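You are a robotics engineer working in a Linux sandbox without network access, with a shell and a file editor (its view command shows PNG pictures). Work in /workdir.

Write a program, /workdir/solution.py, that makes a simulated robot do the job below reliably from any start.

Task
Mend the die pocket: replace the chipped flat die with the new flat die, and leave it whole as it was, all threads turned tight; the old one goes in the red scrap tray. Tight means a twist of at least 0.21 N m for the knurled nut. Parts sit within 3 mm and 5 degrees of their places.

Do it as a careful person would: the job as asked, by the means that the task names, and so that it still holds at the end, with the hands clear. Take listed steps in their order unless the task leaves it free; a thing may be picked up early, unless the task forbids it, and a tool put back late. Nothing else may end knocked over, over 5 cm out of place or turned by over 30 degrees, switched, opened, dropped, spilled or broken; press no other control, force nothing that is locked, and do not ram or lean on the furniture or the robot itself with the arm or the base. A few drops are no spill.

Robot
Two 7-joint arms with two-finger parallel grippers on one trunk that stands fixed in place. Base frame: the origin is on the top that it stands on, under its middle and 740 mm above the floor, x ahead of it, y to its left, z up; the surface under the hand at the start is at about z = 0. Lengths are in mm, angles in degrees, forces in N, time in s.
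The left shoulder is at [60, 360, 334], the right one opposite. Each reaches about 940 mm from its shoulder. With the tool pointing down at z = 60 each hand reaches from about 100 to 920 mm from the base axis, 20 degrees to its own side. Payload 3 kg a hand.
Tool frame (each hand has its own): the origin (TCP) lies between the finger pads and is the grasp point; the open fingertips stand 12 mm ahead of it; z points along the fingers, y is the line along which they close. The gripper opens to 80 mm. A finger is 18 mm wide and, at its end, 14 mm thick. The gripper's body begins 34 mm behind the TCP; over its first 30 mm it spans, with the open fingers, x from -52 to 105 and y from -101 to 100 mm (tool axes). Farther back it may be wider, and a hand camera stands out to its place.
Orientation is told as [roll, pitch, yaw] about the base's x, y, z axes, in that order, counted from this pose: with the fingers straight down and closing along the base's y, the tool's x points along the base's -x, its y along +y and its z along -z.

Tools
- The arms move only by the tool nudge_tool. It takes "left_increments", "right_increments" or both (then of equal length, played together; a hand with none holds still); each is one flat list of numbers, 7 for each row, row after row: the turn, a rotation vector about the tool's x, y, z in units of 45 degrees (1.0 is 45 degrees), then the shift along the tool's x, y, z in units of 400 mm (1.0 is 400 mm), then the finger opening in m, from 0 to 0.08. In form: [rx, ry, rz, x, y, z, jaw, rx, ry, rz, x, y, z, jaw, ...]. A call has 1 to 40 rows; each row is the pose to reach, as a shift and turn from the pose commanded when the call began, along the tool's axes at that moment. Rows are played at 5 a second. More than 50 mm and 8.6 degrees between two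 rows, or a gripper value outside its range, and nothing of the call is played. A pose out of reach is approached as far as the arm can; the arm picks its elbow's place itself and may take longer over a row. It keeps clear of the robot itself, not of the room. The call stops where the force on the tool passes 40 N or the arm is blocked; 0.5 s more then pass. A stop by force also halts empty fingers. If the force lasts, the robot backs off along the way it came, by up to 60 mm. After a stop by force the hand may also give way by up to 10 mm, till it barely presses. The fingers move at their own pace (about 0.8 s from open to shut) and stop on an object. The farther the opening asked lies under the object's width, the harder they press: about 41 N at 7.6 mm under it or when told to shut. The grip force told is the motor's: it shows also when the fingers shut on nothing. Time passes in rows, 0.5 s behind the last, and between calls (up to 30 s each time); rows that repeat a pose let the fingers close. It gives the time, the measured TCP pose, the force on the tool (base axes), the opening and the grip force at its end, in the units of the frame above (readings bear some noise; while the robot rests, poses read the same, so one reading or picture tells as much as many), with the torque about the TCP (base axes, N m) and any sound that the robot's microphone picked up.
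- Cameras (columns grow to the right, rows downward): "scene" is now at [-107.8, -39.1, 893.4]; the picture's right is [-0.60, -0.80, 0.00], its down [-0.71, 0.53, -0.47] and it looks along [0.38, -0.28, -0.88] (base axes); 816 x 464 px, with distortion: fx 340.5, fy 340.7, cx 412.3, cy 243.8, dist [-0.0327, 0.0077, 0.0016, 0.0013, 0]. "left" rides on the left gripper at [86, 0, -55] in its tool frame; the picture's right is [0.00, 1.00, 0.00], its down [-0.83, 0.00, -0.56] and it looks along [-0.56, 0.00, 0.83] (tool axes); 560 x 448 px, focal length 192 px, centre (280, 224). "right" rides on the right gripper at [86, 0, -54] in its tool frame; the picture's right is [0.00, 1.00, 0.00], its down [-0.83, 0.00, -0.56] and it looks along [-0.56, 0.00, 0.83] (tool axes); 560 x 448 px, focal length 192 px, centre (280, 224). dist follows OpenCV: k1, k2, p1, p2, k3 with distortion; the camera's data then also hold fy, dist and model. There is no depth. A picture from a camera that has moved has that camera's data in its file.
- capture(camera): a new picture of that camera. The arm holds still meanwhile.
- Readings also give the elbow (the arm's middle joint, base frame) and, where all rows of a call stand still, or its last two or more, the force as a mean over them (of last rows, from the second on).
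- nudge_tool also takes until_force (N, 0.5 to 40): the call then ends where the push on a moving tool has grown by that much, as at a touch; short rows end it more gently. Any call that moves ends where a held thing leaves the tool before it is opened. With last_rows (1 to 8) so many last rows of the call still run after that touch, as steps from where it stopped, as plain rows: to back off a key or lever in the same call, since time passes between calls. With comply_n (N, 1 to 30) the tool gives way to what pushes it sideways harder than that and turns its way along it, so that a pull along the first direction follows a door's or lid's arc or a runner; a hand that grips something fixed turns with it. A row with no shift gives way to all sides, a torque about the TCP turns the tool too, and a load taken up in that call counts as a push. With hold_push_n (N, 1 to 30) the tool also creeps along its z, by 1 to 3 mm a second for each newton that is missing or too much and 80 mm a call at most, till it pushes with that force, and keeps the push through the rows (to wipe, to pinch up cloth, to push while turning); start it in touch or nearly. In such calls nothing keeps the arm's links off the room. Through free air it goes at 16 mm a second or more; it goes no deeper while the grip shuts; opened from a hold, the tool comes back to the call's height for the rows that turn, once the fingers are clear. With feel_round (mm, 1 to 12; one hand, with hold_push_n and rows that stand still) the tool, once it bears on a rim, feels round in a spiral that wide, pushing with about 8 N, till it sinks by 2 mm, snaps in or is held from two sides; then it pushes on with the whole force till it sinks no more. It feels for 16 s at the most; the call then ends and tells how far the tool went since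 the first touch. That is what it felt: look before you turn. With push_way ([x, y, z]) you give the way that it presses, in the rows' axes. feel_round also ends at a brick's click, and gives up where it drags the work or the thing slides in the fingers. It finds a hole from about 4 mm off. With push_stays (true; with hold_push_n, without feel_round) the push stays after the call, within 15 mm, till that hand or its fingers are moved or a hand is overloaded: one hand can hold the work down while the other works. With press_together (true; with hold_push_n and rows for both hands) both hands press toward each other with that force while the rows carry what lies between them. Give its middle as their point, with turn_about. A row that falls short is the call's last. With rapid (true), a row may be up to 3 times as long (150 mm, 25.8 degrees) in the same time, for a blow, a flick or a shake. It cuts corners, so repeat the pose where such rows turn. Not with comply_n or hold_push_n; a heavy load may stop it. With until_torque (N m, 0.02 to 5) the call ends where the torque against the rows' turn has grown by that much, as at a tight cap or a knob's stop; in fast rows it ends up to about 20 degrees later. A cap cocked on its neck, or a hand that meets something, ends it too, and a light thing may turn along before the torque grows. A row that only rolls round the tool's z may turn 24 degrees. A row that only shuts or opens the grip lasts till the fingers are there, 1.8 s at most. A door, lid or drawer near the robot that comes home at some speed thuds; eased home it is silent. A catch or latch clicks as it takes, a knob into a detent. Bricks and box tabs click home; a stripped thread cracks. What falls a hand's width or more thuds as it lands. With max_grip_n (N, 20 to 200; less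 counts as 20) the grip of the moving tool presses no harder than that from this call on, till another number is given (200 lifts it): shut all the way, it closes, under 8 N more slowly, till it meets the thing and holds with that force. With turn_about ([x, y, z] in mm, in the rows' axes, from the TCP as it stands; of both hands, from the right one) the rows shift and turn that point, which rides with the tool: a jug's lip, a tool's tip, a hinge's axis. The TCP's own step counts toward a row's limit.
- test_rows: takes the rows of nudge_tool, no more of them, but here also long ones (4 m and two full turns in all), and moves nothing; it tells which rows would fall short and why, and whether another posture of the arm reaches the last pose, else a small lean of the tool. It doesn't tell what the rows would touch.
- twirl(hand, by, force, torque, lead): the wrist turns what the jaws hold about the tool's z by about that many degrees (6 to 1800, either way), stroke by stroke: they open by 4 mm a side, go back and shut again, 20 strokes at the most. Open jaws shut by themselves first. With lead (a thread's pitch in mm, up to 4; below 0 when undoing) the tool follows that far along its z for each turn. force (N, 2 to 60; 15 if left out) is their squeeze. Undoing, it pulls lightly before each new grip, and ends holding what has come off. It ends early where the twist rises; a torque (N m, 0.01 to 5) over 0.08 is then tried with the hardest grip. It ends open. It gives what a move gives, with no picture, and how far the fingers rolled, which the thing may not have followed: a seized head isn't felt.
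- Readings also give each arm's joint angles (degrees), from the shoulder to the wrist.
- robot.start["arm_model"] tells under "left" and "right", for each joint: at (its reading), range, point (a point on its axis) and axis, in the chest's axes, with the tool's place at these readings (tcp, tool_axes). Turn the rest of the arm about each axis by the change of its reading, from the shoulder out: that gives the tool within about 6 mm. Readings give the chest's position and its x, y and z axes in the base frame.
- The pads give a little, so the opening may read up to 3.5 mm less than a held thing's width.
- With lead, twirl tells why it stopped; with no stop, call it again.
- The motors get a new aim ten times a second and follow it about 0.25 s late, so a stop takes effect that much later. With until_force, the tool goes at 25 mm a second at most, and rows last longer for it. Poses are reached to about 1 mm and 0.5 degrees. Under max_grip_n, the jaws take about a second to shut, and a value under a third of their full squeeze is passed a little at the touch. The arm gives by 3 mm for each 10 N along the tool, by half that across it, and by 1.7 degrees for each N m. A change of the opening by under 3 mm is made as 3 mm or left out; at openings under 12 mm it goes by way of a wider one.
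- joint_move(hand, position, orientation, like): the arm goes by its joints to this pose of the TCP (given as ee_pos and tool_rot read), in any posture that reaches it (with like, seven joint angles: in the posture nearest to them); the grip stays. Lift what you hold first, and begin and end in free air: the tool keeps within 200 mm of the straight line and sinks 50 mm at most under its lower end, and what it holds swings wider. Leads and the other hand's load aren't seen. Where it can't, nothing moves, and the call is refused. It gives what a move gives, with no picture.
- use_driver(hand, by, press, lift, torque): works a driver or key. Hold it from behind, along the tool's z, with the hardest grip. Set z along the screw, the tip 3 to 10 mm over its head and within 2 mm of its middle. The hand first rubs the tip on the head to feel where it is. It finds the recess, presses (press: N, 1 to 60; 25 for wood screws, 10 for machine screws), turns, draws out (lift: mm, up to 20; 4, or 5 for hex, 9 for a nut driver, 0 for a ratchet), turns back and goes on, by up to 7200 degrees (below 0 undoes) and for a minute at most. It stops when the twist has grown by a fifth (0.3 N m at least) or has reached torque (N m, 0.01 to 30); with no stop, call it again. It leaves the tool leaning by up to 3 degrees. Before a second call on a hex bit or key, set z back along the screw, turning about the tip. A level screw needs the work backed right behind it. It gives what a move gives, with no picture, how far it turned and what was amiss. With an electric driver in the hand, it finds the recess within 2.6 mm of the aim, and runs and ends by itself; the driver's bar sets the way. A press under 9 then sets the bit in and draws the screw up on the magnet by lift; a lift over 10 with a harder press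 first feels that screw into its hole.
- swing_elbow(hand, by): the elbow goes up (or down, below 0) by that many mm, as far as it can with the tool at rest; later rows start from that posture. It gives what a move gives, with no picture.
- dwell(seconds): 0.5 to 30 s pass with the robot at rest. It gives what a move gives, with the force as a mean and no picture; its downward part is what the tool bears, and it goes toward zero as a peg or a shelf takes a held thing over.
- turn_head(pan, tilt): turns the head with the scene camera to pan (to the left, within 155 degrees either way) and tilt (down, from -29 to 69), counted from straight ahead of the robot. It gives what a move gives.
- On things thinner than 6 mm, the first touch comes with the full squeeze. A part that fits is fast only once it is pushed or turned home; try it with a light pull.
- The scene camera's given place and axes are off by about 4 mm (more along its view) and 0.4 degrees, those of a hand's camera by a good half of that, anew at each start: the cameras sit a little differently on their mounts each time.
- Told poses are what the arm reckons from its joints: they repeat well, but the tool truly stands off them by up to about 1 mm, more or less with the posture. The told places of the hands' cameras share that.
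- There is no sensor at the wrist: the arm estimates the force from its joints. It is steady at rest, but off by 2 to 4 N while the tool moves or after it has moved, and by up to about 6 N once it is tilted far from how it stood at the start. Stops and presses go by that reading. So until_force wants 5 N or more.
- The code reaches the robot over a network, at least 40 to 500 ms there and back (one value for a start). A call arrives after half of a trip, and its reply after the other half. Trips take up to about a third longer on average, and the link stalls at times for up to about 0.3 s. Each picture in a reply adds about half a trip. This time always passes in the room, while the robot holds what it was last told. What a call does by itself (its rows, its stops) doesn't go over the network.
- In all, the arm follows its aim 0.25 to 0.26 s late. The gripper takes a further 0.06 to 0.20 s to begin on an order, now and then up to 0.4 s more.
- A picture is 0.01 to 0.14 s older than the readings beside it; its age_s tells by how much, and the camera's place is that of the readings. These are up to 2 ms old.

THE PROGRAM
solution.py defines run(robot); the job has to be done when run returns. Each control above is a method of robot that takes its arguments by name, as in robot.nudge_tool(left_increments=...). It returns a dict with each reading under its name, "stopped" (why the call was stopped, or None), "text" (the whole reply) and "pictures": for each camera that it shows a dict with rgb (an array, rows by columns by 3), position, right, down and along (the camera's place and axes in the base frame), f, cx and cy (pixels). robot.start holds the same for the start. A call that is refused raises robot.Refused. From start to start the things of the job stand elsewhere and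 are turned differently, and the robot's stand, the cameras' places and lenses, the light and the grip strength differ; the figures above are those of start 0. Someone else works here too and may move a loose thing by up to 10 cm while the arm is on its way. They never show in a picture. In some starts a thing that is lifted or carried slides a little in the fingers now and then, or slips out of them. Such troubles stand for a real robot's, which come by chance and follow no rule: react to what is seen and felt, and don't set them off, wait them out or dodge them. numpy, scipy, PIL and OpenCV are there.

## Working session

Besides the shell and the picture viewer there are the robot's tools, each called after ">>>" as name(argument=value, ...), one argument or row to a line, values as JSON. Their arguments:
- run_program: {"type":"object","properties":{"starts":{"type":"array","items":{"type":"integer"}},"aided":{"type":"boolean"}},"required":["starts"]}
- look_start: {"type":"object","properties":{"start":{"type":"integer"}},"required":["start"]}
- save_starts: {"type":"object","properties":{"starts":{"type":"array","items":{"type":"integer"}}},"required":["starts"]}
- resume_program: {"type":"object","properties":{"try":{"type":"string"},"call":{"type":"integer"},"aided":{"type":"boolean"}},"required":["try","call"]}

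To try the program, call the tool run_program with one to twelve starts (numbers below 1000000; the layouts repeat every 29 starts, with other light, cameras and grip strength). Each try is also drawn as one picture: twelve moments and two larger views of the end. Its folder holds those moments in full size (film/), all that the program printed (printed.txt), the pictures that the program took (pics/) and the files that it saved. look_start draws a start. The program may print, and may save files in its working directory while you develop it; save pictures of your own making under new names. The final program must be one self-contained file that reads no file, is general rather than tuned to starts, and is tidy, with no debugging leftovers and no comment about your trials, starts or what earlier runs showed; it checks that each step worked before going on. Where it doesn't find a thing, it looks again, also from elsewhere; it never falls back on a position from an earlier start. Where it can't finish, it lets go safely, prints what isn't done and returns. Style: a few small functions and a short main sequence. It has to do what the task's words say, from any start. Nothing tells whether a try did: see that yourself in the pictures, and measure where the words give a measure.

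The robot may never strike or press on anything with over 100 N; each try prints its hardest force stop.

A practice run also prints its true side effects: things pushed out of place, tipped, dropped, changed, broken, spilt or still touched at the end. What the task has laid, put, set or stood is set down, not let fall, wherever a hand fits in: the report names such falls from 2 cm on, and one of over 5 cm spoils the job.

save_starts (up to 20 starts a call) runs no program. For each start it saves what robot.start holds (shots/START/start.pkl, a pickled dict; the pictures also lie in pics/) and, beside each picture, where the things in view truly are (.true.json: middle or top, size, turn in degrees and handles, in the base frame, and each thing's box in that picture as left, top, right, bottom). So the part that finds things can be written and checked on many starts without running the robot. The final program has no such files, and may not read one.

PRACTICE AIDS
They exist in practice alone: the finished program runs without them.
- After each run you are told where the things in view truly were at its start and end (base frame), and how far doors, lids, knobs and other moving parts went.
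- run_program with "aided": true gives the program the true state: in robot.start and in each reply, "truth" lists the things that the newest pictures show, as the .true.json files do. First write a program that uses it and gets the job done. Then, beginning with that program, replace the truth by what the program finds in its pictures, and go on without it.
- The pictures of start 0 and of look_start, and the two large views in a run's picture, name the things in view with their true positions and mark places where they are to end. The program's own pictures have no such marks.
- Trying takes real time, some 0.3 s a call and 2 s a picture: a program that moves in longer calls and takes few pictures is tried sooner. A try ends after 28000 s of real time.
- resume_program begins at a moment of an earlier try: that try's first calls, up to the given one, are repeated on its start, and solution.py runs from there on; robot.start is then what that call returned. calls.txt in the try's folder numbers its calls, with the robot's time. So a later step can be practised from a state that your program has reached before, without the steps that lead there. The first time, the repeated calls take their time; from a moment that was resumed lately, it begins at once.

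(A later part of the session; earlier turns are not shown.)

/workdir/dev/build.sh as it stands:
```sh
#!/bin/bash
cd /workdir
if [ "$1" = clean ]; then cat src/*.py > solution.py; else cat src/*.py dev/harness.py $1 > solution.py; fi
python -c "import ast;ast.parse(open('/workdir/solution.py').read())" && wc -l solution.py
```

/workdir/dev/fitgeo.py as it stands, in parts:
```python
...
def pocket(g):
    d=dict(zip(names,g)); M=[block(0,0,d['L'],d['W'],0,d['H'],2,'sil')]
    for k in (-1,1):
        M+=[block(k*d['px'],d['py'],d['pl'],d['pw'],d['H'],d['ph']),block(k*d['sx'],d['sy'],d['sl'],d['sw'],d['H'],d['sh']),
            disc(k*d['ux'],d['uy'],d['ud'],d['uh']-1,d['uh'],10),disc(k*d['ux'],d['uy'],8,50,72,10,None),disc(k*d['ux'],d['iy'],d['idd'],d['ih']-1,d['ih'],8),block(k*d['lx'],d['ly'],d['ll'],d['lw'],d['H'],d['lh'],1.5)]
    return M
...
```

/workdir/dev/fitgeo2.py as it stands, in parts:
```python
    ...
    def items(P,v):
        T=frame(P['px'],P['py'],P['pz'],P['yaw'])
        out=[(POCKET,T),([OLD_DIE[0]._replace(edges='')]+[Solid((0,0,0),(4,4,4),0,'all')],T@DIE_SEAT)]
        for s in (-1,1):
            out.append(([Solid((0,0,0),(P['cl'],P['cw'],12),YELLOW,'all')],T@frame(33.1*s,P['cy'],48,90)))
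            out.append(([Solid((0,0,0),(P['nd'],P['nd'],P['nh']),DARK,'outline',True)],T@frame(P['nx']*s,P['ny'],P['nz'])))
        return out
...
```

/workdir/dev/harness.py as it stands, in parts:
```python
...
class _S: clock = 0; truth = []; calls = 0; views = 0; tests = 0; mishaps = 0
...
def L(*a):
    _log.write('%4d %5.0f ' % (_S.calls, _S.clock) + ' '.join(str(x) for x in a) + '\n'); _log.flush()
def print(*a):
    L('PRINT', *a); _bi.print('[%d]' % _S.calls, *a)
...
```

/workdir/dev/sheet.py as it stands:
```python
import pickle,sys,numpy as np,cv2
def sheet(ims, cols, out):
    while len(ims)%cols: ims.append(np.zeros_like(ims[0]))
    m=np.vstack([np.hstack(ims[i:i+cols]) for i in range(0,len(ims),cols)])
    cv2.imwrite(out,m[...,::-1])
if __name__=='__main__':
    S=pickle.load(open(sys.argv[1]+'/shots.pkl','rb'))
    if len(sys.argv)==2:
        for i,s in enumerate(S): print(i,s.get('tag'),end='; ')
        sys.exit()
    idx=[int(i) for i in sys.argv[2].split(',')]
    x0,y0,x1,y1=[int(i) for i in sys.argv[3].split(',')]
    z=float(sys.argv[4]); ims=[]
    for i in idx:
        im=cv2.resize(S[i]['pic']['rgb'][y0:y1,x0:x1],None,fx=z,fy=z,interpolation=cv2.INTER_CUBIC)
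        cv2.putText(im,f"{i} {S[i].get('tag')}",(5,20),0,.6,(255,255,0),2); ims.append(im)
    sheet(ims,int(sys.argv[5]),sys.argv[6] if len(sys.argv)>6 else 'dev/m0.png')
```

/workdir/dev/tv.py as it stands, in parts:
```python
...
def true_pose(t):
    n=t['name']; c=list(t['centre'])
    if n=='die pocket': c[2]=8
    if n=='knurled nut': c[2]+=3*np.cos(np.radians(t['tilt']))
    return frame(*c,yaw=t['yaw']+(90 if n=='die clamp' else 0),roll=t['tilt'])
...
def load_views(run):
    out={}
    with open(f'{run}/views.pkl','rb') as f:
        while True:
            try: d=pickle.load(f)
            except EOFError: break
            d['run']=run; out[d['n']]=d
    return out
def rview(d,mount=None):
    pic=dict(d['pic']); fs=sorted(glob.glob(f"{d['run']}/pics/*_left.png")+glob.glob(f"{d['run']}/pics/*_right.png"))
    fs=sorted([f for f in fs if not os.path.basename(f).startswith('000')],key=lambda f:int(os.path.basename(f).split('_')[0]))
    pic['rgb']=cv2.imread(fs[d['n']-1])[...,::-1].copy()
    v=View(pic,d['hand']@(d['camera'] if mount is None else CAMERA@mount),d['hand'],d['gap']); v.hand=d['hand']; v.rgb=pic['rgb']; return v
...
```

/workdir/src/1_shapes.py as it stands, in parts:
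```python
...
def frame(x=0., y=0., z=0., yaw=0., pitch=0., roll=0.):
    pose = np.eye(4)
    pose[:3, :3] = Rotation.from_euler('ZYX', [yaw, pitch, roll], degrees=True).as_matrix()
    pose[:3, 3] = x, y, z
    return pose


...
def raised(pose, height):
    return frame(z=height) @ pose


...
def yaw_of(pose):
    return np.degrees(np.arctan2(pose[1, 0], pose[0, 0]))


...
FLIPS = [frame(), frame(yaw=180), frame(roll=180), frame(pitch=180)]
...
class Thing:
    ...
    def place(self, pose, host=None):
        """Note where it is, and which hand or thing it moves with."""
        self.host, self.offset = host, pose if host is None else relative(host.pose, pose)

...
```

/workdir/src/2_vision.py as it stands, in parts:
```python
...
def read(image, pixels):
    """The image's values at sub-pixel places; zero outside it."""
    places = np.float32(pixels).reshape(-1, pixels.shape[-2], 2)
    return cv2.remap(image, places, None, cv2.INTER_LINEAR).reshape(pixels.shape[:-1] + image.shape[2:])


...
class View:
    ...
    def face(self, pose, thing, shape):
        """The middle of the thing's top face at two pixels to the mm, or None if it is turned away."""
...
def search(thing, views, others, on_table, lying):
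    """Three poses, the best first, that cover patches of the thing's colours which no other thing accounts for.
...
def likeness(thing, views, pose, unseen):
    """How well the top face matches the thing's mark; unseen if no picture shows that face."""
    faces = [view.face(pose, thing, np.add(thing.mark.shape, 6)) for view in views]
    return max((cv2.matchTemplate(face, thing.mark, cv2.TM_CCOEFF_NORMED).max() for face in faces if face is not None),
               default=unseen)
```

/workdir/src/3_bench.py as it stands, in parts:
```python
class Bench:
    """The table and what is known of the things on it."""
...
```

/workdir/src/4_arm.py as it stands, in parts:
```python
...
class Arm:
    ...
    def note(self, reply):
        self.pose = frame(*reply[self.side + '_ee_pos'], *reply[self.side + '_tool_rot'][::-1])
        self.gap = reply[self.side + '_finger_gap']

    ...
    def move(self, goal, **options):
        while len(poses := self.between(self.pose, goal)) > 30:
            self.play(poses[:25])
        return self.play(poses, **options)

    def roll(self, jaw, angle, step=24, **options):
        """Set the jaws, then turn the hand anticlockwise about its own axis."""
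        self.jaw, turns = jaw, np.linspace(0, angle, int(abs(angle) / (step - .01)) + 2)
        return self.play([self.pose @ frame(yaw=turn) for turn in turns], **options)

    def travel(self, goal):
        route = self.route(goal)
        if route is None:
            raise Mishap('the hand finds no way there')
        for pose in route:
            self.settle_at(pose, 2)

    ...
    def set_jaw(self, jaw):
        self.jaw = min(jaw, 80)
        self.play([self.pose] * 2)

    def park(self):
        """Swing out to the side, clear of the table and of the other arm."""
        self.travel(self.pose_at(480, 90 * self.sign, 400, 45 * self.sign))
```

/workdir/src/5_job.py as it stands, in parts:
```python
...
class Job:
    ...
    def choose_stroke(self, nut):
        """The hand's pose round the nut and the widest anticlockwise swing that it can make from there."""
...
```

```bash
cd /workdir; grep -il twirl runs/*/solution.py; grep -h -i -E "twirl|rolled" runs/0{04,05,06,07,08,09,10,11,12}*/printed.txt | cut -c1-420 | head -24; grep -h twirl runs/0{05,06,07,08,09,10,11,12}*/calls.txt | cut -c1-200 | head -30
```

```text
runs/004_start2/solution.py
runs/005_start2/solution.py
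runs/006_start2/solution.py
runs/012_start2/solution.py
TWIRL {'by': -360, 'force': 30, 'lead': -1.25} -> clock: 38.9 | ee_pos: [303.1, -92.7, 77.4] | tool_rot: [0.0, -0.2, 49.9] | wrist_force: [0.8, -0.1, 1.3] | mean force: [0.73, -0.08, 1.29] | moment: [0.06, 0.03, -0.06] | finger_gap: 42.4 | grasp_force: 0.1 | joint angles: [76.6, 21.8, -13.5, 134.0, 11.3, 25.2, 103.7] | fingers rolled: -360.0 | strokes: 3
TWIRL {'by': -360, 'force': 30, 'lead': -1.25} -> clock: 72.8 | ee_pos: [302.9, -92.9, 78.6] | tool_rot: [0.1, 0.1, 50.1] | wrist_force: [1.1, 0.6, 1.3] | mean force: [1.13, 0.63, 1.29] | moment: [0.02, 0.12, 0.0] | finger_gap: 42.4 | grasp_force: 0.0 | joint angles: [75.0, 21.5, -12.0, 134.0, 10.6, 25.4, 104.3] | fingers rolled: -360.0 | strokes: 3
TWIRL {'by': -360, 'force': 30, 'lead': -1.25} -> clock: 107.0 | ee_pos: [302.8, -92.5, 80.3] | tool_rot: [-0.1, -0.1, 50.5] | wrist_force: [1.9, -1.5, 1.8] | mean force: [1.88, -1.51, 1.79] | moment: [0.17, 0.19, 0.02] | finger_gap: 42.4 | grasp_force: 0.0 | joint angles: [76.6, 21.3, -13.5, 134.2, 11.2, 25.4, 104.3] | fingers rolled: -360.0 | strokes: 3
TWIRL {'by': -360, 'force': 30, 'lead': -1.25} -> clock: 141.1 | ee_pos: [303.3, -92.2, 81.9] | tool_rot: [0.2, 0.0, 50.7] | wrist_force: [1.8, -0.1, 3.0] | mean force: [1.78, -0.09, 3.03] | moment: [0.02, 0.2, 0.04] | finger_gap: 42.4 | grasp_force: 0.1 | joint angles: [76.6, 21.2, -13.6, 134.1, 11.4, 25.9, 104.2] | fingers rolled: -360.0 | strokes: 3
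TWIRL {'by': -360, 'force': 30, 'lead': -1.25} -> clock: 175.2 | ee_pos: [303.4, -92.3, 82.6] | tool_rot: [-0.2, 0.1, 50.7] | wrist_force: [1.2, -0.4, 1.6] | mean force: [1.23, -0.41, 1.59] | moment: [0.12, 0.07, 0.05] | finger_gap: 42.4 | grasp_force: 0.1 | joint angles: [76.5, 20.9, -13.5, 134.4, 11.1, 25.5, 104.5] | fingers rolled: -360.0 | strokes: 3
TWIRL {'by': -360, 'force': 30, 'lead': -1.25} -> clock: 209.4 | ee_pos: [303.0, -92.6, 83.6] | tool_rot: [0.1, 0.1, 50.6] | wrist_force: [2.1, -0.4, 2.3] | mean force: [2.13, -0.44, 2.29] | moment: [0.03, 0.23, 0.1] | finger_gap: 42.4 | grasp_force: 0.2 | joint angles: [77.1, 20.9, -14.1, 134.2, 11.7, 26.1, 103.9] | fingers rolled: -360.0 | strokes: 3
TWIRL {'by': -360, 'force': 30, 'lead': -1.25} -> clock: 227.9 | ee_pos: [303.3, -91.1, 88.6] | tool_rot: [0.1, 0.2, 70.8] | wrist_force: [0.2, 0.4, 0.4] | moment: [0.01, 0.02, -0.03] | finger_gap: 27.4 | grasp_force: 27.6 | joint angles: [91.0, 22.1, -27.1, 134.0, 21.9, 27.8, 116.9] | fingers rolled: -200.0 | strokes: 2 | stopped: it has come off its thread and is still held
TWIRL {'by': 60, 'force': 30, 'torque': 0.1, 'lead': 1.25} -> clock: 440.4 | ee_pos: [303.0, -93.0, 76.4] | tool_rot: [0.2, 0.0, -99.8] | wrist_force: [1.7, -0.8, 2.5] | mean force: [1.73, -0.83, 2.5] | moment: [0.13, 0.16, 0.16] | finger_gap: 41.8 | grasp_force: 0.0 | joint angles: [41.3, 22.6, 18.6, 133.8, -16.9, 25.5, -25.9] | fingers rolled: 0.0 | strokes: 2 | stopped: the twist at the wrist rose to the torque as
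TWIRL {'by': 60, 'force': 30, 'torque': 0.15, 'lead': 1.25} -> clock: 452.8 | ee_pos: [303.1, -93.0, 76.2] | tool_rot: [0.1, -0.1, -100.3] | wrist_force: [0.5, -0.4, 1.6] | mean force: [0.42, -0.43, 1.67] | moment: [0.02, -0.02, 0.09] | finger_gap: 41.8 | grasp_force: 0.1 | joint angles: [40.8, 22.7, 19.0, 133.8, -16.9, 25.5, -26.5] | fingers rolled: 1.0 | strokes: 2 | stopped: the twist at the wrist rose to the torq
TWIRL {'by': 60, 'force': 30, 'torque': 0.2, 'lead': 1.25} -> clock: 465.1 | ee_pos: [303.0, -93.0, 76.1] | tool_rot: [0.0, 0.0, -101.8] | wrist_force: [1.7, 0.0, 1.6] | mean force: [1.68, 0.07, 1.61] | moment: [0.02, 0.04, 0.0] | finger_gap: 41.8 | grasp_force: 0.0 | joint angles: [40.4, 22.8, 19.4, 133.7, -17.3, 25.7, -27.7] | fingers rolled: 1.0 | strokes: 2 | stopped: the twist at the wrist rose to the torque ask
TWIRL {'by': 60, 'force': 30, 'torque': 0.25, 'lead': 1.25} -> clock: 477.5 | ee_pos: [303.1, -92.7, 76.0] | tool_rot: [0.0, 0.1, -107.3] | wrist_force: [0.3, -0.8, 2.8] | mean force: [0.55, -0.71, 2.78] | moment: [0.08, 0.05, -0.04] | finger_gap: 41.8 | grasp_force: 0.1 | joint angles: [39.1, 23.0, 20.6, 133.7, -18.4, 25.8, -32.4] | fingers rolled: 1.0 | strokes: 2 | stopped: the twist at the wrist rose to the torqu
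TWIRL {'by': 60, 'force': 30, 'torque': 0.3, 'lead': 1.25} -> clock: 489.7 | ee_pos: [302.7, -92.8, 75.9] | tool_rot: [-0.1, 0.0, -110.1] | wrist_force: [1.0, 0.9, 1.9] | mean force: [0.99, 0.87, 1.83] | moment: [0.02, 0.02, 0.01] | finger_gap: 41.8 | grasp_force: 0.0 | joint angles: [38.3, 23.2, 21.3, 133.6, -19.0, 26.0, -34.8] | fingers rolled: 2.0 | strokes: 2 | stopped: the twist at the wrist rose to the torque a
TWIRL {'by': 60, 'force': 30, 'torque': 0.4, 'lead': 1.25} -> clock: 502.3 | ee_pos: [302.7, -92.6, 75.6] | tool_rot: [0.0, 0.0, -112.9] | wrist_force: [2.6, -2.0, 3.1] | mean force: [2.56, -2.0, 3.09] | moment: [0.23, 0.24, 0.0] | finger_gap: 41.8 | grasp_force: 0.0 | joint angles: [37.6, 23.3, 22.0, 133.6, -19.8, 26.0, -37.1] | fingers rolled: 1.0 | strokes: 2 | stopped: the twist at the wrist rose to the torque as
TWIRL {'by': 60, 'force': 30, 'torque': 0.6, 'lead': 1.25} -> clock: 510.3 | ee_pos: [303.0, -92.3, 75.8] | tool_rot: [-0.1, -0.1, -173.1] | wrist_force: [0.4, -1.2, 2.3] | mean force: [0.02, -1.02, 2.13] | moment: [0.2, -0.03, -0.03] | finger_gap: 41.8 | grasp_force: 0.1 | joint angles: [21.6, 27.4, 36.7, 132.4, -33.9, 29.5, -87.6] | fingers rolled: 60.0 | strokes: 1
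11 38.9 s twirl
13 72.8 s twirl
15 107.0 s twirl
11 38.9 s twirl
13 72.8 s twirl
15 107.0 s twirl
16 141.1 s twirl
18 175.2 s twirl
20 209.4 s twirl
22 227.9 s twirl
219 440.4 s twirl
221 452.8 s twirl
223 465.1 s twirl
225 477.5 s twirl
227 489.7 s twirl
229 502.3 s twirl
231 510.3 s twirl
```

```bash
cd /workdir; cat > /tmp/a.py <<'E'
exec(open('/workdir/dev/tv.py').read())
rows=[]
for r in ('019_start2','019_start3','019_start6','019_start20'):
    D=load_views('runs/'+r); mark=[d['mark'] for d in D.values() if d['mark'] is not None][0]
    ims=[cv2.copyMakeBorder(mark,3,3,3,3,0)]; B=Bench(); B.new_die.mark=mark; txt=[]
    for n,d in D.items():
        t=[t for t in d['truth'] if t['name']=='flat die']
        if not t or d['mark'] is None or np.linalg.norm(d['hand'][:2,3]-t[0]['centre'][:2])>20: continue
        v=rview(d); T=true_pose(t[0]); f=v.face(T,B.new_die,(34,50))
        if f is None or len(ims)>7: continue
        ims.append(f); txt.append('%d: %.2f %.2f'%(n,likeness(B.new_die,[v],T,0),likeness(B.new_die,[v],T@FLIPS[1],0)))
    print(r,txt)
    while len(ims)<8: ims.append(0*ims[0])
    rows.append(np.hstack([cv2.normalize(i,None,0,255,cv2.NORM_MINMAX) for i in ims]))
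cv2.imwrite('/tmp/o.png',cv2.resize(np.uint8(np.vstack(rows)),None,fx=3,fy=3,interpolation=cv2.INTER_CUBIC))
E
python /tmp/a.py
```

```text
019_start2 ['39: 0.49 0.71', '40: 0.82 0.55', '41: 0.40 0.72', '42: 0.84 0.55', '43: 0.42 0.72', '44: 0.84 0.55', '45: 0.40 0.71']
019_start3 ['47: 0.88 0.65', '48: 0.89 0.52', '49: 0.87 0.57', '50: 0.89 0.60', '51: 0.88 0.64']
019_start6 ['39: 0.78 0.45', '40: 0.80 0.46', '41: 0.85 0.35', '42: 0.75 0.43', '43: 0.87 0.34', '44: 0.92 0.39']
019_start20 ['39: 0.95 0.63', '40: 0.84 0.62', '41: 0.86 0.62', '42: 0.93 0.60', '43: 0.96 0.61']
```

View /tmp/o.png

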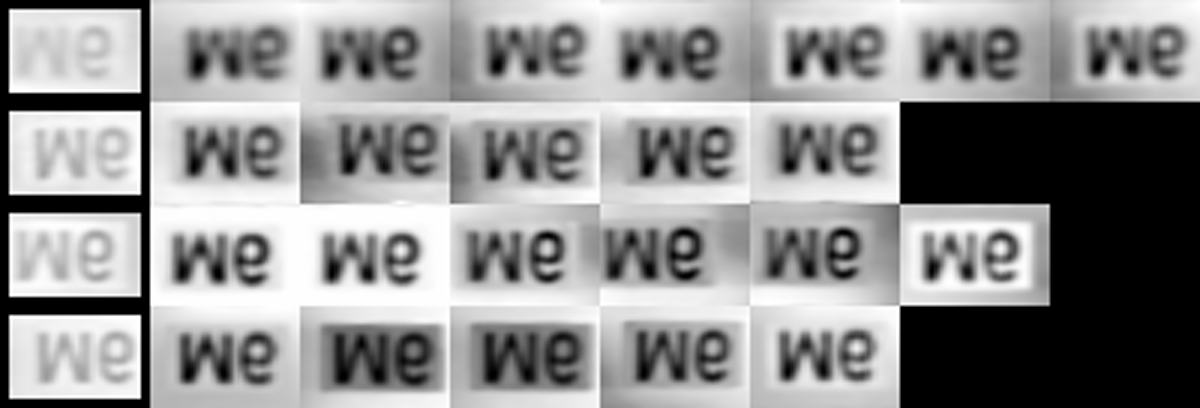

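```bash
cd /workdir; cat > dev/p_tq.py <<'E'
def _probe(robot):
    job = Job(robot); b = job.bench
    for arm in job.arms: arm.park()
    robot.turn_head(pan=0, tilt=66); robot.capture(camera='scene')
    t = [t for t in _S.truth if t['name'] == 'die pocket'][0]
    P = frame(*t['centre'][:2], 8, t['yaw']); b.pocket.place(P)
    arm = job.arm = job.arms[0]; nut = b.nuts[0]
    pose, span = job.choose_stroke(nut); pose = pose @ frame(yaw=70)
    arm.travel(raised(pose, 42)); arm.set_jaw(44); arm.move(pose); arm.move(pose)
    def tell(tag):
        r = robot.dwell(seconds=.6); arm.note(r); robot.capture(camera='left')
        n = min([t for t in _S.truth if t['name'] == 'knurled nut'], key=lambda t: np.linalg.norm(np.array(t['centre']) - nut.pose[:3, 3]))
        p = [t for t in _S.truth if t['name'] == 'die pocket']
        L('TQ', tag, 'hand %.1f' % yaw_of(arm.pose), 'nut', n['yaw'], 'pocket', p[0]['yaw'] if p else '', 'M', r['left_moment'], 'F', r['left_wrist_force'], 'gap', arm.gap)
    tell('start'); arm.set_jaw(0); tell('shut')
    for k in range(10): arm.roll(0, 2); tell('undo')
    for k in range(20): arm.roll(0, -2); tell('do')
    arm.set_jaw(40); tell('open')
    for rep in range(3):
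        arm.move(pose); arm.roll(0, 40); tell('loosened'); arm.roll(0, -90, 6, until_torque=.3); tell('until'); arm.set_jaw(40); tell('open')
    for tq in (.25, .3, .35, .4):
        arm.move(pose); arm.roll(0, 40); arm.set_jaw(40); tell('loosened')
        r = robot.twirl(hand='left', by=120, force=40, torque=tq, lead=1.25); arm.note(r); L('TQ', tq, r['stopped'], r['text'][-200:].replace('\n', ' | ')); tell('twirl')
    for rep in range(2):
        arm.move(pose); arm.roll(0, 40); tell('loosened'); arm.roll(0, -100, 6); tell('slide'); arm.set_jaw(40); tell('open')
    arm.move(pose); arm.roll(0, -168); tell('slide'); arm.set_jaw(40); tell('open')
_run = _probe
E
dev/build.sh dev/p_tq.py
```

```text
1126 solution.py
```

>>> run_program(
  starts=[2,20],
  aided=true,
)

```text
start 2: the program ran to its end; ended at 259 s after 205 calls; force stops 0; side effects: none; picture: runs/020_start2/film.png
truly, at the start (base frame, mm): die pocket middle [318.0, -126.0, 37.0], turned -40.0 degrees; flat die middle [320.0, -303.0, 17.0], turned 129.0 degrees; die clamp middle [304.0, -92.0, 56.0], turned -40.0 degrees; die clamp middle [355.0, -134.0, 56.0], turned -40.0 degrees; knurled nut middle [303.0, -93.0, 70.0], turned -40.0 degrees; knurled nut middle [354.0, -135.0, 70.0], turned -40.0 degrees; chipped flat die middle [315.0, -131.0, 33.0], turned -40.0 degrees; red scrap tray top [400.0, 130.0, 4.0], turned -90.0 degrees; leaflet middle [631.0, -172.0, 133.0], turned -94.0 degrees; scrap tray middle [400.0, 130.0, 15.0], turned -90.0 degrees; job card middle [660.0, 320.0, 0.0], turned -103.0 degrees
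truly, at the end (base frame, mm): die pocket middle [318.0, -125.0, 37.0], turned -41.0 degrees; flat die middle [320.0, -303.0, 17.0], turned 129.0 degrees; die clamp middle [304.0, -90.0, 56.0], turned -41.0 degrees; die clamp middle [354.0, -134.0, 56.0], turned -41.0 degrees; knurled nut middle [303.0, -91.0, 70.0], turned -62.0 degrees; knurled nut middle [353.0, -135.0, 70.0], turned -41.0 degrees; chipped flat die middle [314.0, -129.0, 33.0], turned -41.0 degrees; red scrap tray top [400.0, 130.0, 4.0], turned -90.0 degrees; scrap tray middle [400.0, 130.0, 15.0], turned -90.0 degrees; leaflet middle [631.0, -172.0, 133.0], turned -94.0 degrees
calls 205 views 0 tests 4 clock 259 wall 190 cpu 2

start 20: the program ran to its end; ended at 282 s after 206 calls; force stops 0; side effects: none; picture: runs/020_start20/film.png
truly, at the start (base frame, mm): die pocket middle [192.0, -110.0, 37.0], turned -123.0 degrees; flat die middle [369.0, -200.0, 17.0], turned -81.0 degrees; die clamp middle [224.0, -91.0, 56.0], turned -123.0 degrees; die clamp middle [188.0, -147.0, 56.0], turned -123.0 degrees; knurled nut middle [223.0, -91.0, 70.0], turned -123.0 degrees; knurled nut middle [187.0, -146.0, 70.0], turned -123.0 degrees; chipped flat die middle [186.0, -107.0, 33.0], turned -123.0 degrees; red scrap tray top [400.0, 80.0, 4.0], turned -90.0 degrees; leaflet middle [572.0, -240.0, 133.0], turned -80.0 degrees; job card middle [660.0, 270.0, 0.0], turned -103.0 degrees; scrap tray middle [400.0, 80.0, 15.0], turned -90.0 degrees
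truly, at the end (base frame, mm): die pocket middle [192.0, -110.0, 37.0], turned -124.0 degrees; flat die middle [369.0, -200.0, 17.0], turned -81.0 degrees; die clamp middle [225.0, -92.0, 56.0], turned -124.0 degrees; die clamp middle [188.0, -147.0, 56.0], turned -124.0 degrees; knurled nut middle [224.0, -91.0, 70.0], turned -145.0 degrees; knurled nut middle [187.0, -146.0, 70.0], turned -123.0 degrees; chipped flat die middle [187.0, -107.0, 33.0], turned -124.0 degrees; red scrap tray top [400.0, 80.0, 4.0], turned -90.0 degrees; scrap tray middle [400.0, 80.0, 15.0], turned -90.0 degrees; leaflet middle [572.0, -240.0, 133.0], turned -80.0 degrees
calls 206 views 0 tests 4 clock 281 wall 192 cpu 2
```

```bash
cd /workdir; paste <(grep TQ runs/020_start2/log.txt | cut -c15- | sed 's/pocket//; s/F \[.*//' | cut -c1-90) <(grep TQ runs/020_start20/log.txt | cut -c15- | sed 's/pocket//; s/F \[.*//'| cut -c1-90); grep -i -E "sound|crack" runs/020*/log.txt
```

```text
start hand -145.8 nut -40.0  -40.0 M [0.05, 0.23, -0.03] 	start hand -146.1 nut -123.0  -123.0 M [-0.04, -0.18, 0.02] 
shut hand -145.8 nut -40.0  -40.0 M [0.06, 0.29, -0.04] 	shut hand -145.6 nut -123.0  -123.0 M [-0.07, -0.11, 0.03] 
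undo hand -144.4 nut -39.0  -40.0 M [0.17, 0.16, 0.01] 	undo hand -143.7 nut -121.0  -123.0 M [-0.17, 0.0, 0.03] 
undo hand -142.2 nut -36.0  -40.0 M [0.17, 0.09, -0.05] 	undo hand -141.7 nut -119.0  -123.0 M [-0.16, -0.09, 0.15] 
undo hand -140.1 nut -34.0  -40.0 M [0.07, 0.13, 0.0] 	undo hand -139.9 nut -117.0  -123.0 M [-0.03, -0.08, 0.15] 
undo hand -138.4 nut -33.0  -40.0 M [0.09, -0.03, 0.02] 	undo hand -137.8 nut -115.0  -123.0 M [0.02, -0.17, 0.11] 
undo hand -136.3 nut -30.0  -40.0 M [-0.03, 0.07, -0.06] 	undo hand -136.0 nut -113.0  -123.0 M [-0.05, -0.13, 0.0] 
undo hand -134.1 nut -28.0  -40.0 M [0.08, 0.24, -0.08] 	undo hand -134.0 nut -111.0  -123.0 M [-0.17, -0.12, 0.06] 
undo hand -132.0 nut -26.0  -40.0 M [0.02, 0.07, -0.08] 	undo hand -131.8 nut -109.0  -123.0 M [-0.04, 0.03, 0.05] 
undo hand -130.3 nut -24.0  -40.0 M [-0.09, 0.02, -0.13] 	undo hand -129.9 nut -107.0  -123.0 M [-0.22, -0.04, 0.13] 
undo hand -128.0 nut -22.0  -40.0 M [0.13, 0.14, -0.02] 	undo hand -127.8 nut -105.0  -123.0 M [-0.16, -0.08, 0.13] 
undo hand -126.3 nut -21.0  -40.0 M [0.04, 0.2, -0.03] 	undo hand -125.8 nut -103.0  -123.0 M [-0.09, -0.02, 0.04] 
do hand -127.8 nut -22.0  -40.0 M [0.21, 0.03, -0.01] 	do hand -127.5 nut -105.0  -123.0 M [0.03, -0.03, 0.01] 
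do hand -130.2 nut -24.0  -40.0 M [0.05, 0.14, -0.02] 	do hand -129.4 nut -107.0  -123.0 M [0.02, 0.01, 0.08] 
do hand -132.2 nut -26.0  -40.0 M [0.04, 0.18, -0.03] 	do hand -131.6 nut -109.0  -123.0 M [-0.02, -0.13, 0.13] 
do hand -134.0 nut -28.0  -40.0 M [-0.02, 0.22, -0.01] 	do hand -133.5 nut -111.0  -123.0 M [0.34, -0.11, 0.03] 
do hand -135.9 nut -30.0  -40.0 M [-0.06, 0.16, -0.03] 	do hand -135.4 nut -113.0  -123.0 M [0.12, 0.04, 0.06] 
do hand -137.9 nut -32.0  -40.0 M [0.09, 0.06, 0.03] 	do hand -137.5 nut -115.0  -123.0 M [-0.04, -0.13, 0.04] 
do hand -140.1 nut -34.0  -40.0 M [0.11, 0.02, 0.03] 	do hand -139.4 nut -117.0  -123.0 M [-0.17, -0.17, 0.01] 
do hand -141.8 nut -36.0  -40.0 M [0.14, 0.04, 0.05] 	do hand -141.5 nut -119.0  -123.0 M [-0.1, -0.14, 0.06] 
do hand -144.1 nut -38.0  -40.0 M [0.04, -0.03, -0.01] 	do hand -143.7 nut -122.0  -123.0 M [-0.17, -0.17, 0.03] 
do hand -145.7 nut -40.0  -40.0 M [-0.12, 0.01, 0.14] 	do hand -145.7 nut -124.0  -123.0 M [-0.05, 0.05, 0.08] 
do hand -147.9 nut -42.0  -40.0 M [-0.07, 0.17, 0.04] 	do hand -147.6 nut -126.0  -123.0 M [-0.08, 0.17, 0.0] 
do hand -150.0 nut -44.0  -40.0 M [0.04, 0.13, 0.1] 	do hand -149.5 nut -128.0  -123.0 M [0.03, 0.15, 0.16] 
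do hand -152.0 nut -46.0  -40.0 M [-0.03, 0.2, 0.17] 	do hand -151.5 nut -130.0  -123.0 M [-0.06, -0.06, 0.15] 
do hand -153.8 nut -48.0  -40.0 M [0.41, 0.24, 0.14] 	do hand -153.7 nut -132.0  -123.0 M [-0.05, 0.12, 0.2] 
do hand -155.8 nut -50.0  -40.0 M [-0.06, 0.07, 0.02] 	do hand -155.5 nut -134.0  -123.0 M [-0.02, 0.14, 0.23] 
do hand -157.8 nut -52.0  -40.0 M [0.27, 0.21, 0.21] 	do hand -157.3 nut -135.0  -123.0 M [0.21, 0.13, 0.2] 
do hand -159.8 nut -53.0  -40.0 M [-0.06, -0.02, 0.14] 	do hand -159.3 nut -137.0  -123.0 M [0.1, 0.15, 0.2] 
do hand -161.6 nut -55.0  -40.0 M [-0.05, 0.16, 0.14] 	do hand -161.5 nut -138.0  -123.0 M [-0.12, 0.08, 0.31] 
do hand -163.7 nut -56.0  -40.0 M [-0.26, 0.17, 0.23] 	do hand -163.4 nut -138.0  -123.0 M [-0.35, 0.05, 0.29] 
do hand -165.6 nut -58.0  -40.0 M [0.16, 0.12, 0.3] 	do hand -165.4 nut -139.0  -123.0 M [-0.04, -0.16, 0.27] 
open hand -166.2 nut -58.0  -40.0 M [-0.01, 0.12, -0.03] 	open hand -165.8 nut -139.0  -123.0 M [-0.11, -0.06, 0.05] 
loosened hand -105.9 nut -31.0  -40.0 M [-0.05, 0.07, -0.14] 	loosened hand -105.9 nut -99.0  -123.0 M [-0.14, -0.31, 0.06] 
until hand -119.8 nut -45.0  -40.0 M [0.06, -0.04, -0.16] 	until hand -155.1 nut -140.0  -123.0 M [-0.12, 0.17, 0.06] 
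open hand -119.8 nut -45.0  -40.0 M [0.07, 0.07, -0.03] 	open hand -155.1 nut -140.0  -123.0 M [-0.09, 0.06, 0.07] 
loosened hand -106.0 nut -5.0  -40.0 M [0.07, 0.02, -0.04] 	loosened hand -105.9 nut -100.0  -123.0 M [-0.19, -0.23, 0.21] 
until hand -152.4 nut -48.0  -40.0 M [0.08, -0.04, -0.02] 	until hand -148.1 nut -133.0  -123.0 M [-0.08, -0.16, -0.18] 
open hand -152.4 nut -48.0  -40.0 M [0.09, 0.07, 0.02] 	open hand -148.1 nut -133.0  -123.0 M [-0.14, -0.12, -0.04] 
loosened hand -105.8 nut -8.0  -40.0 M [0.15, 0.1, -0.01] 	loosened hand -106.1 nut -93.0  -123.0 M [-0.29, -0.19, -0.06] 
until hand -154.7 nut -50.0  -40.0 M [-0.13, -0.02, -0.2] 	until hand -151.3 nut -136.0  -123.0 M [0.08, 0.39, -0.13] 
open hand -154.7 nut -50.0  -40.0 M [0.06, 0.1, -0.07] 	open hand -150.7 nut -136.0  -123.0 M [-0.01, 0.26, 0.07] 
loosened hand -106.0 nut -10.0  -40.0 M [0.01, 0.08, 0.04] 	loosened hand -106.3 nut -96.0  -123.0 M [-0.36, -0.07, -0.05] 
0.25 the twist at the wrist rose to the torque asked for 1, -0.1, 333.9] | chest axes: [[1	0.25 the twist at the wrist rose to the torque asked for 0, -0.0, 334.0] | chest axes: [[1
twirl hand -122.0 nut -48.0  -40.0 M [0.09, 0.07, -0.02] 	twirl hand -116.1 nut -131.0  -123.0 M [-0.16, -0.17, 0.11] 
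loosened hand -105.9 nut -7.0  -40.0 M [0.07, -0.04, 0.16] 	loosened hand -106.0 nut -91.0  -123.0 M [-0.16, -0.21, -0.01] 
0.3 the twist at the wrist rose to the torque asked for 1, -0.1, 333.9] | chest axes: [[1.	0.3 the twist at the wrist rose to the torque asked for 0, -0.0, 334.0] | chest axes: [[1.
twirl hand -126.5 nut -52.0  -40.0 M [0.07, 0.03, 0.06] 	twirl hand -111.0 nut -133.0  -123.0 M [-0.22, -0.15, -0.15] 
loosened hand -106.2 nut -12.0  -40.0 M [0.01, -0.01, -0.01] 	loosened hand -106.0 nut -93.0  -123.0 M [-0.02, -0.09, 0.03] 
0.35 the twist at the wrist rose to the torque asked for 1, -0.1, 333.9] | chest axes: [[1	0.35 the twist at the wrist rose to the torque asked for 0, -0.0, 334.0] | chest axes: [[1
twirl hand -128.5 nut -54.0  -40.0 M [-0.06, 0.16, -0.05] 	twirl hand -125.0 nut -141.0  -123.0 M [0.28, -0.14, -0.2] 
loosened hand -106.0 nut -31.0  -40.0 M [0.11, -0.05, 0.06] 	loosened hand -105.7 nut -120.0  -123.0 M [-0.23, 0.02, 0.06] 
0.4 the twist at the wrist rose to the torque asked for 1, -0.1, 333.9] | chest axes: [[1.	0.4 the twist at the wrist rose to the torque asked for 0, -0.0, 334.0] | chest axes: [[1.
twirl hand -132.9 nut -58.0  -40.0 M [0.15, 0.11, 0.0] 	twirl hand -126.4 nut -142.0  -123.0 M [-0.06, -0.16, 0.04] 
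loosened hand -105.9 nut -32.0  -40.0 M [0.1, 0.1, -0.02] 	loosened hand -105.8 nut -122.0  -123.0 M [-0.19, -0.17, -0.18] 
slide hand 154.0 nut -59.0  -40.0 M [-0.13, 0.22, 0.08] 	slide hand 153.8 nut -143.0  -123.0 M [0.11, -0.36, -0.27] 
open hand 154.0 nut -59.0  -40.0 M [0.06, 0.08, -0.02] 	open hand 153.8 nut -143.0  -123.0 M [-0.02, -0.19, -0.1] 
loosened hand -106.2 nut -32.0  -40.0 M [-0.07, 0.12, 0.0] 	loosened hand -105.8 nut -121.0  -123.0 M [-0.03, 0.11, -0.05] 
slide hand 153.9 nut -59.0  -40.0 M [0.08, -0.09, 0.05] 	slide hand 154.2 nut -143.0  -123.0 M [-0.45, 0.06, 0.01] 
open hand 153.9 nut -59.0  -40.0 M [0.14, 0.11, -0.04] 	open hand 154.1 nut -143.0  -123.0 M [-0.16, 0.09, -0.04] 
slide hand 45.5 nut -62.0  -41.0 M [0.09, -0.05, -0.18] 	slide hand 46.7 nut -145.0  -124.0 M [-0.17, 0.08, 0.32] 
open hand 45.3 nut -62.0  -41.0 M [0.14, 0.09, -0.13] 	open hand 46.8 nut -145.0  -124.0 M [-0.15, 0.03, -0.02] 
```

```bash
cd /workdir; for r in 019_start3 019_start6 019_start20; do echo $r; python - $r <<'E'
import sys,re
exec(open('/workdir/dev/tv.py').read())
r=sys.argv[1]; D=load_views('runs/'+r); bycall={d['call']:d for d in D.values()}
on=False; out=''
for l in open(f'runs/{r}/log.txt'):
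    c=int(l.split()[0])
    if 'SCREW_ON' in l and 'UN' not in l: on=True; print(out); out=''
    if not on: continue
    if 'fit nut' in l and c in bycall:
        d=bycall[c]; t=[t for t in d['truth'] if t['name']=='knurled nut']; t=min(t,key=lambda t:np.linalg.norm(np.array(t['centre'])-d['hand'][:3,3]))
        out+=' [nut z%d yaw %d]'%(t['centre'][2],t['yaw'])
    m=re.search(r'move . (\d+) (.*?)\[.*?\] \[.*?, .*?, (.*?)\] F .* Mz (\S+) gap (\S+)',l)
    if m and int(m[1])>=8 and 25<float(m[5])<28.5: out+=' %s%s:%s'%('T' if 'torque' in m[2] else '',m[3],m[4])
print(out)
E
done
```

```text
019_start3

 [nut z8 yaw -12] [nut z8 yaw -12] [nut z50 yaw -12] [nut z119 yaw -43] [nut z77 yaw -39] [nut z77 yaw -39] [nut z77 yaw -39] 0.1:-0.04 0.0:-0.01 0.1:-0.05 -0.4:-0.06 0.0:-0.04 0.1:-0.09 -0.7:-0.1 -1.0:-0.12 -0.5:0.0 -0.2:-0.04 -0.8:-0.05 -0.3:0.0 0.3:-0.03 T155.3:-0.24 T151.3:-0.15 T167.3:-0.15 [nut z70 yaw -72]
 [nut z8 yaw 57] [nut z8 yaw 57] [nut z50 yaw 57] 21.6:0.0 [nut z119 yaw 14] [nut z77 yaw 14] [nut z77 yaw 14] [nut z77 yaw 14] -72.0:0.04 -72.9:-0.01 -72.0:-0.13 -72.5:-0.05 -72.2:0.02 -72.7:-0.08 -72.4:-0.04 -72.6:0.0 -71.9:0.07 -72.6:-0.08 -71.9:-0.12 -72.6:0.11 -72.3:-0.09 T94.7:-0.08 T94.2:-0.13 T93.9:-0.31 [nut z70 yaw -11]
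019_start6

 [nut z8 yaw -3] [nut z8 yaw -3] [nut z49 yaw -3] [nut z120 yaw -19] [nut z77 yaw -22] [nut z77 yaw -22] [nut z77 yaw -22] 0.2:0.04 -0.1:0.03 -0.3:0.03 -0.4:-0.08 0.3:-0.06 -0.1:-0.01 -0.3:-0.06 -0.4:-0.03 -0.5:-0.06 -0.5:-0.05 0.3:0.01 -0.2:-0.16 0.6:0.29 T150.8:-0.21 T167.6:-0.3 T166.7:-0.18 [nut z70 yaw -44]
 [nut z8 yaw -71] [nut z8 yaw -71] [nut z50 yaw -71] [nut z120 yaw -26] [nut z78 yaw -26] [nut z78 yaw -26] [nut z78 yaw -26] 0.1:-0.04 -0.1:-0.05 -0.4:-0.05 -0.6:-0.05 -0.5:0.05 -0.8:-0.05 -0.8:0.01 0.0:-0.05 0.4:-0.03 -0.9:0.07 -0.2:0.02 -0.4:0.0 0.1:0.29 T166.8:-0.05 T150.6:-0.18 T167.3:-0.1 [nut z70 yaw -42]
019_start20

 [nut z8 yaw -114] [nut z8 yaw -114] [nut z50 yaw -114] [nut z119 yaw -129] [nut z78 yaw -126] [nut z78 yaw -126] [nut z78 yaw -126] 143.8:0.04 143.8:0.04 143.2:0.05 143.2:-0.08 143.3:-0.02 144.1:-0.04 143.8:0.03 143.2:0.11 144.1:0.09 143.7:-0.13 143.3:-0.03 143.9:0.02 143.6:0.19 T-50.3:-0.07 T-48.6:0.05 T-48.8:-0.21 [nut z70 yaw -153]
 [nut z8 yaw -47] [nut z8 yaw -47] [nut z50 yaw -47] -122.9:-0.09 [nut z119 yaw -108] [nut z78 yaw -108] [nut z78 yaw -108] [nut z78 yaw -108] 119.6:-0.08 119.6:0.15 119.9:0.02 120.0:0.01 119.6:0.04 119.0:-0.01 120.0:-0.02 119.5:0.03 119.9:-0.11 119.5:0.17 119.6:0.02 118.8:-0.03 119.9:0.6 T-86.7:-0.14 T-87.6:-0.37 T-75.0:-0.29 [nut z70 yaw -133]
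```

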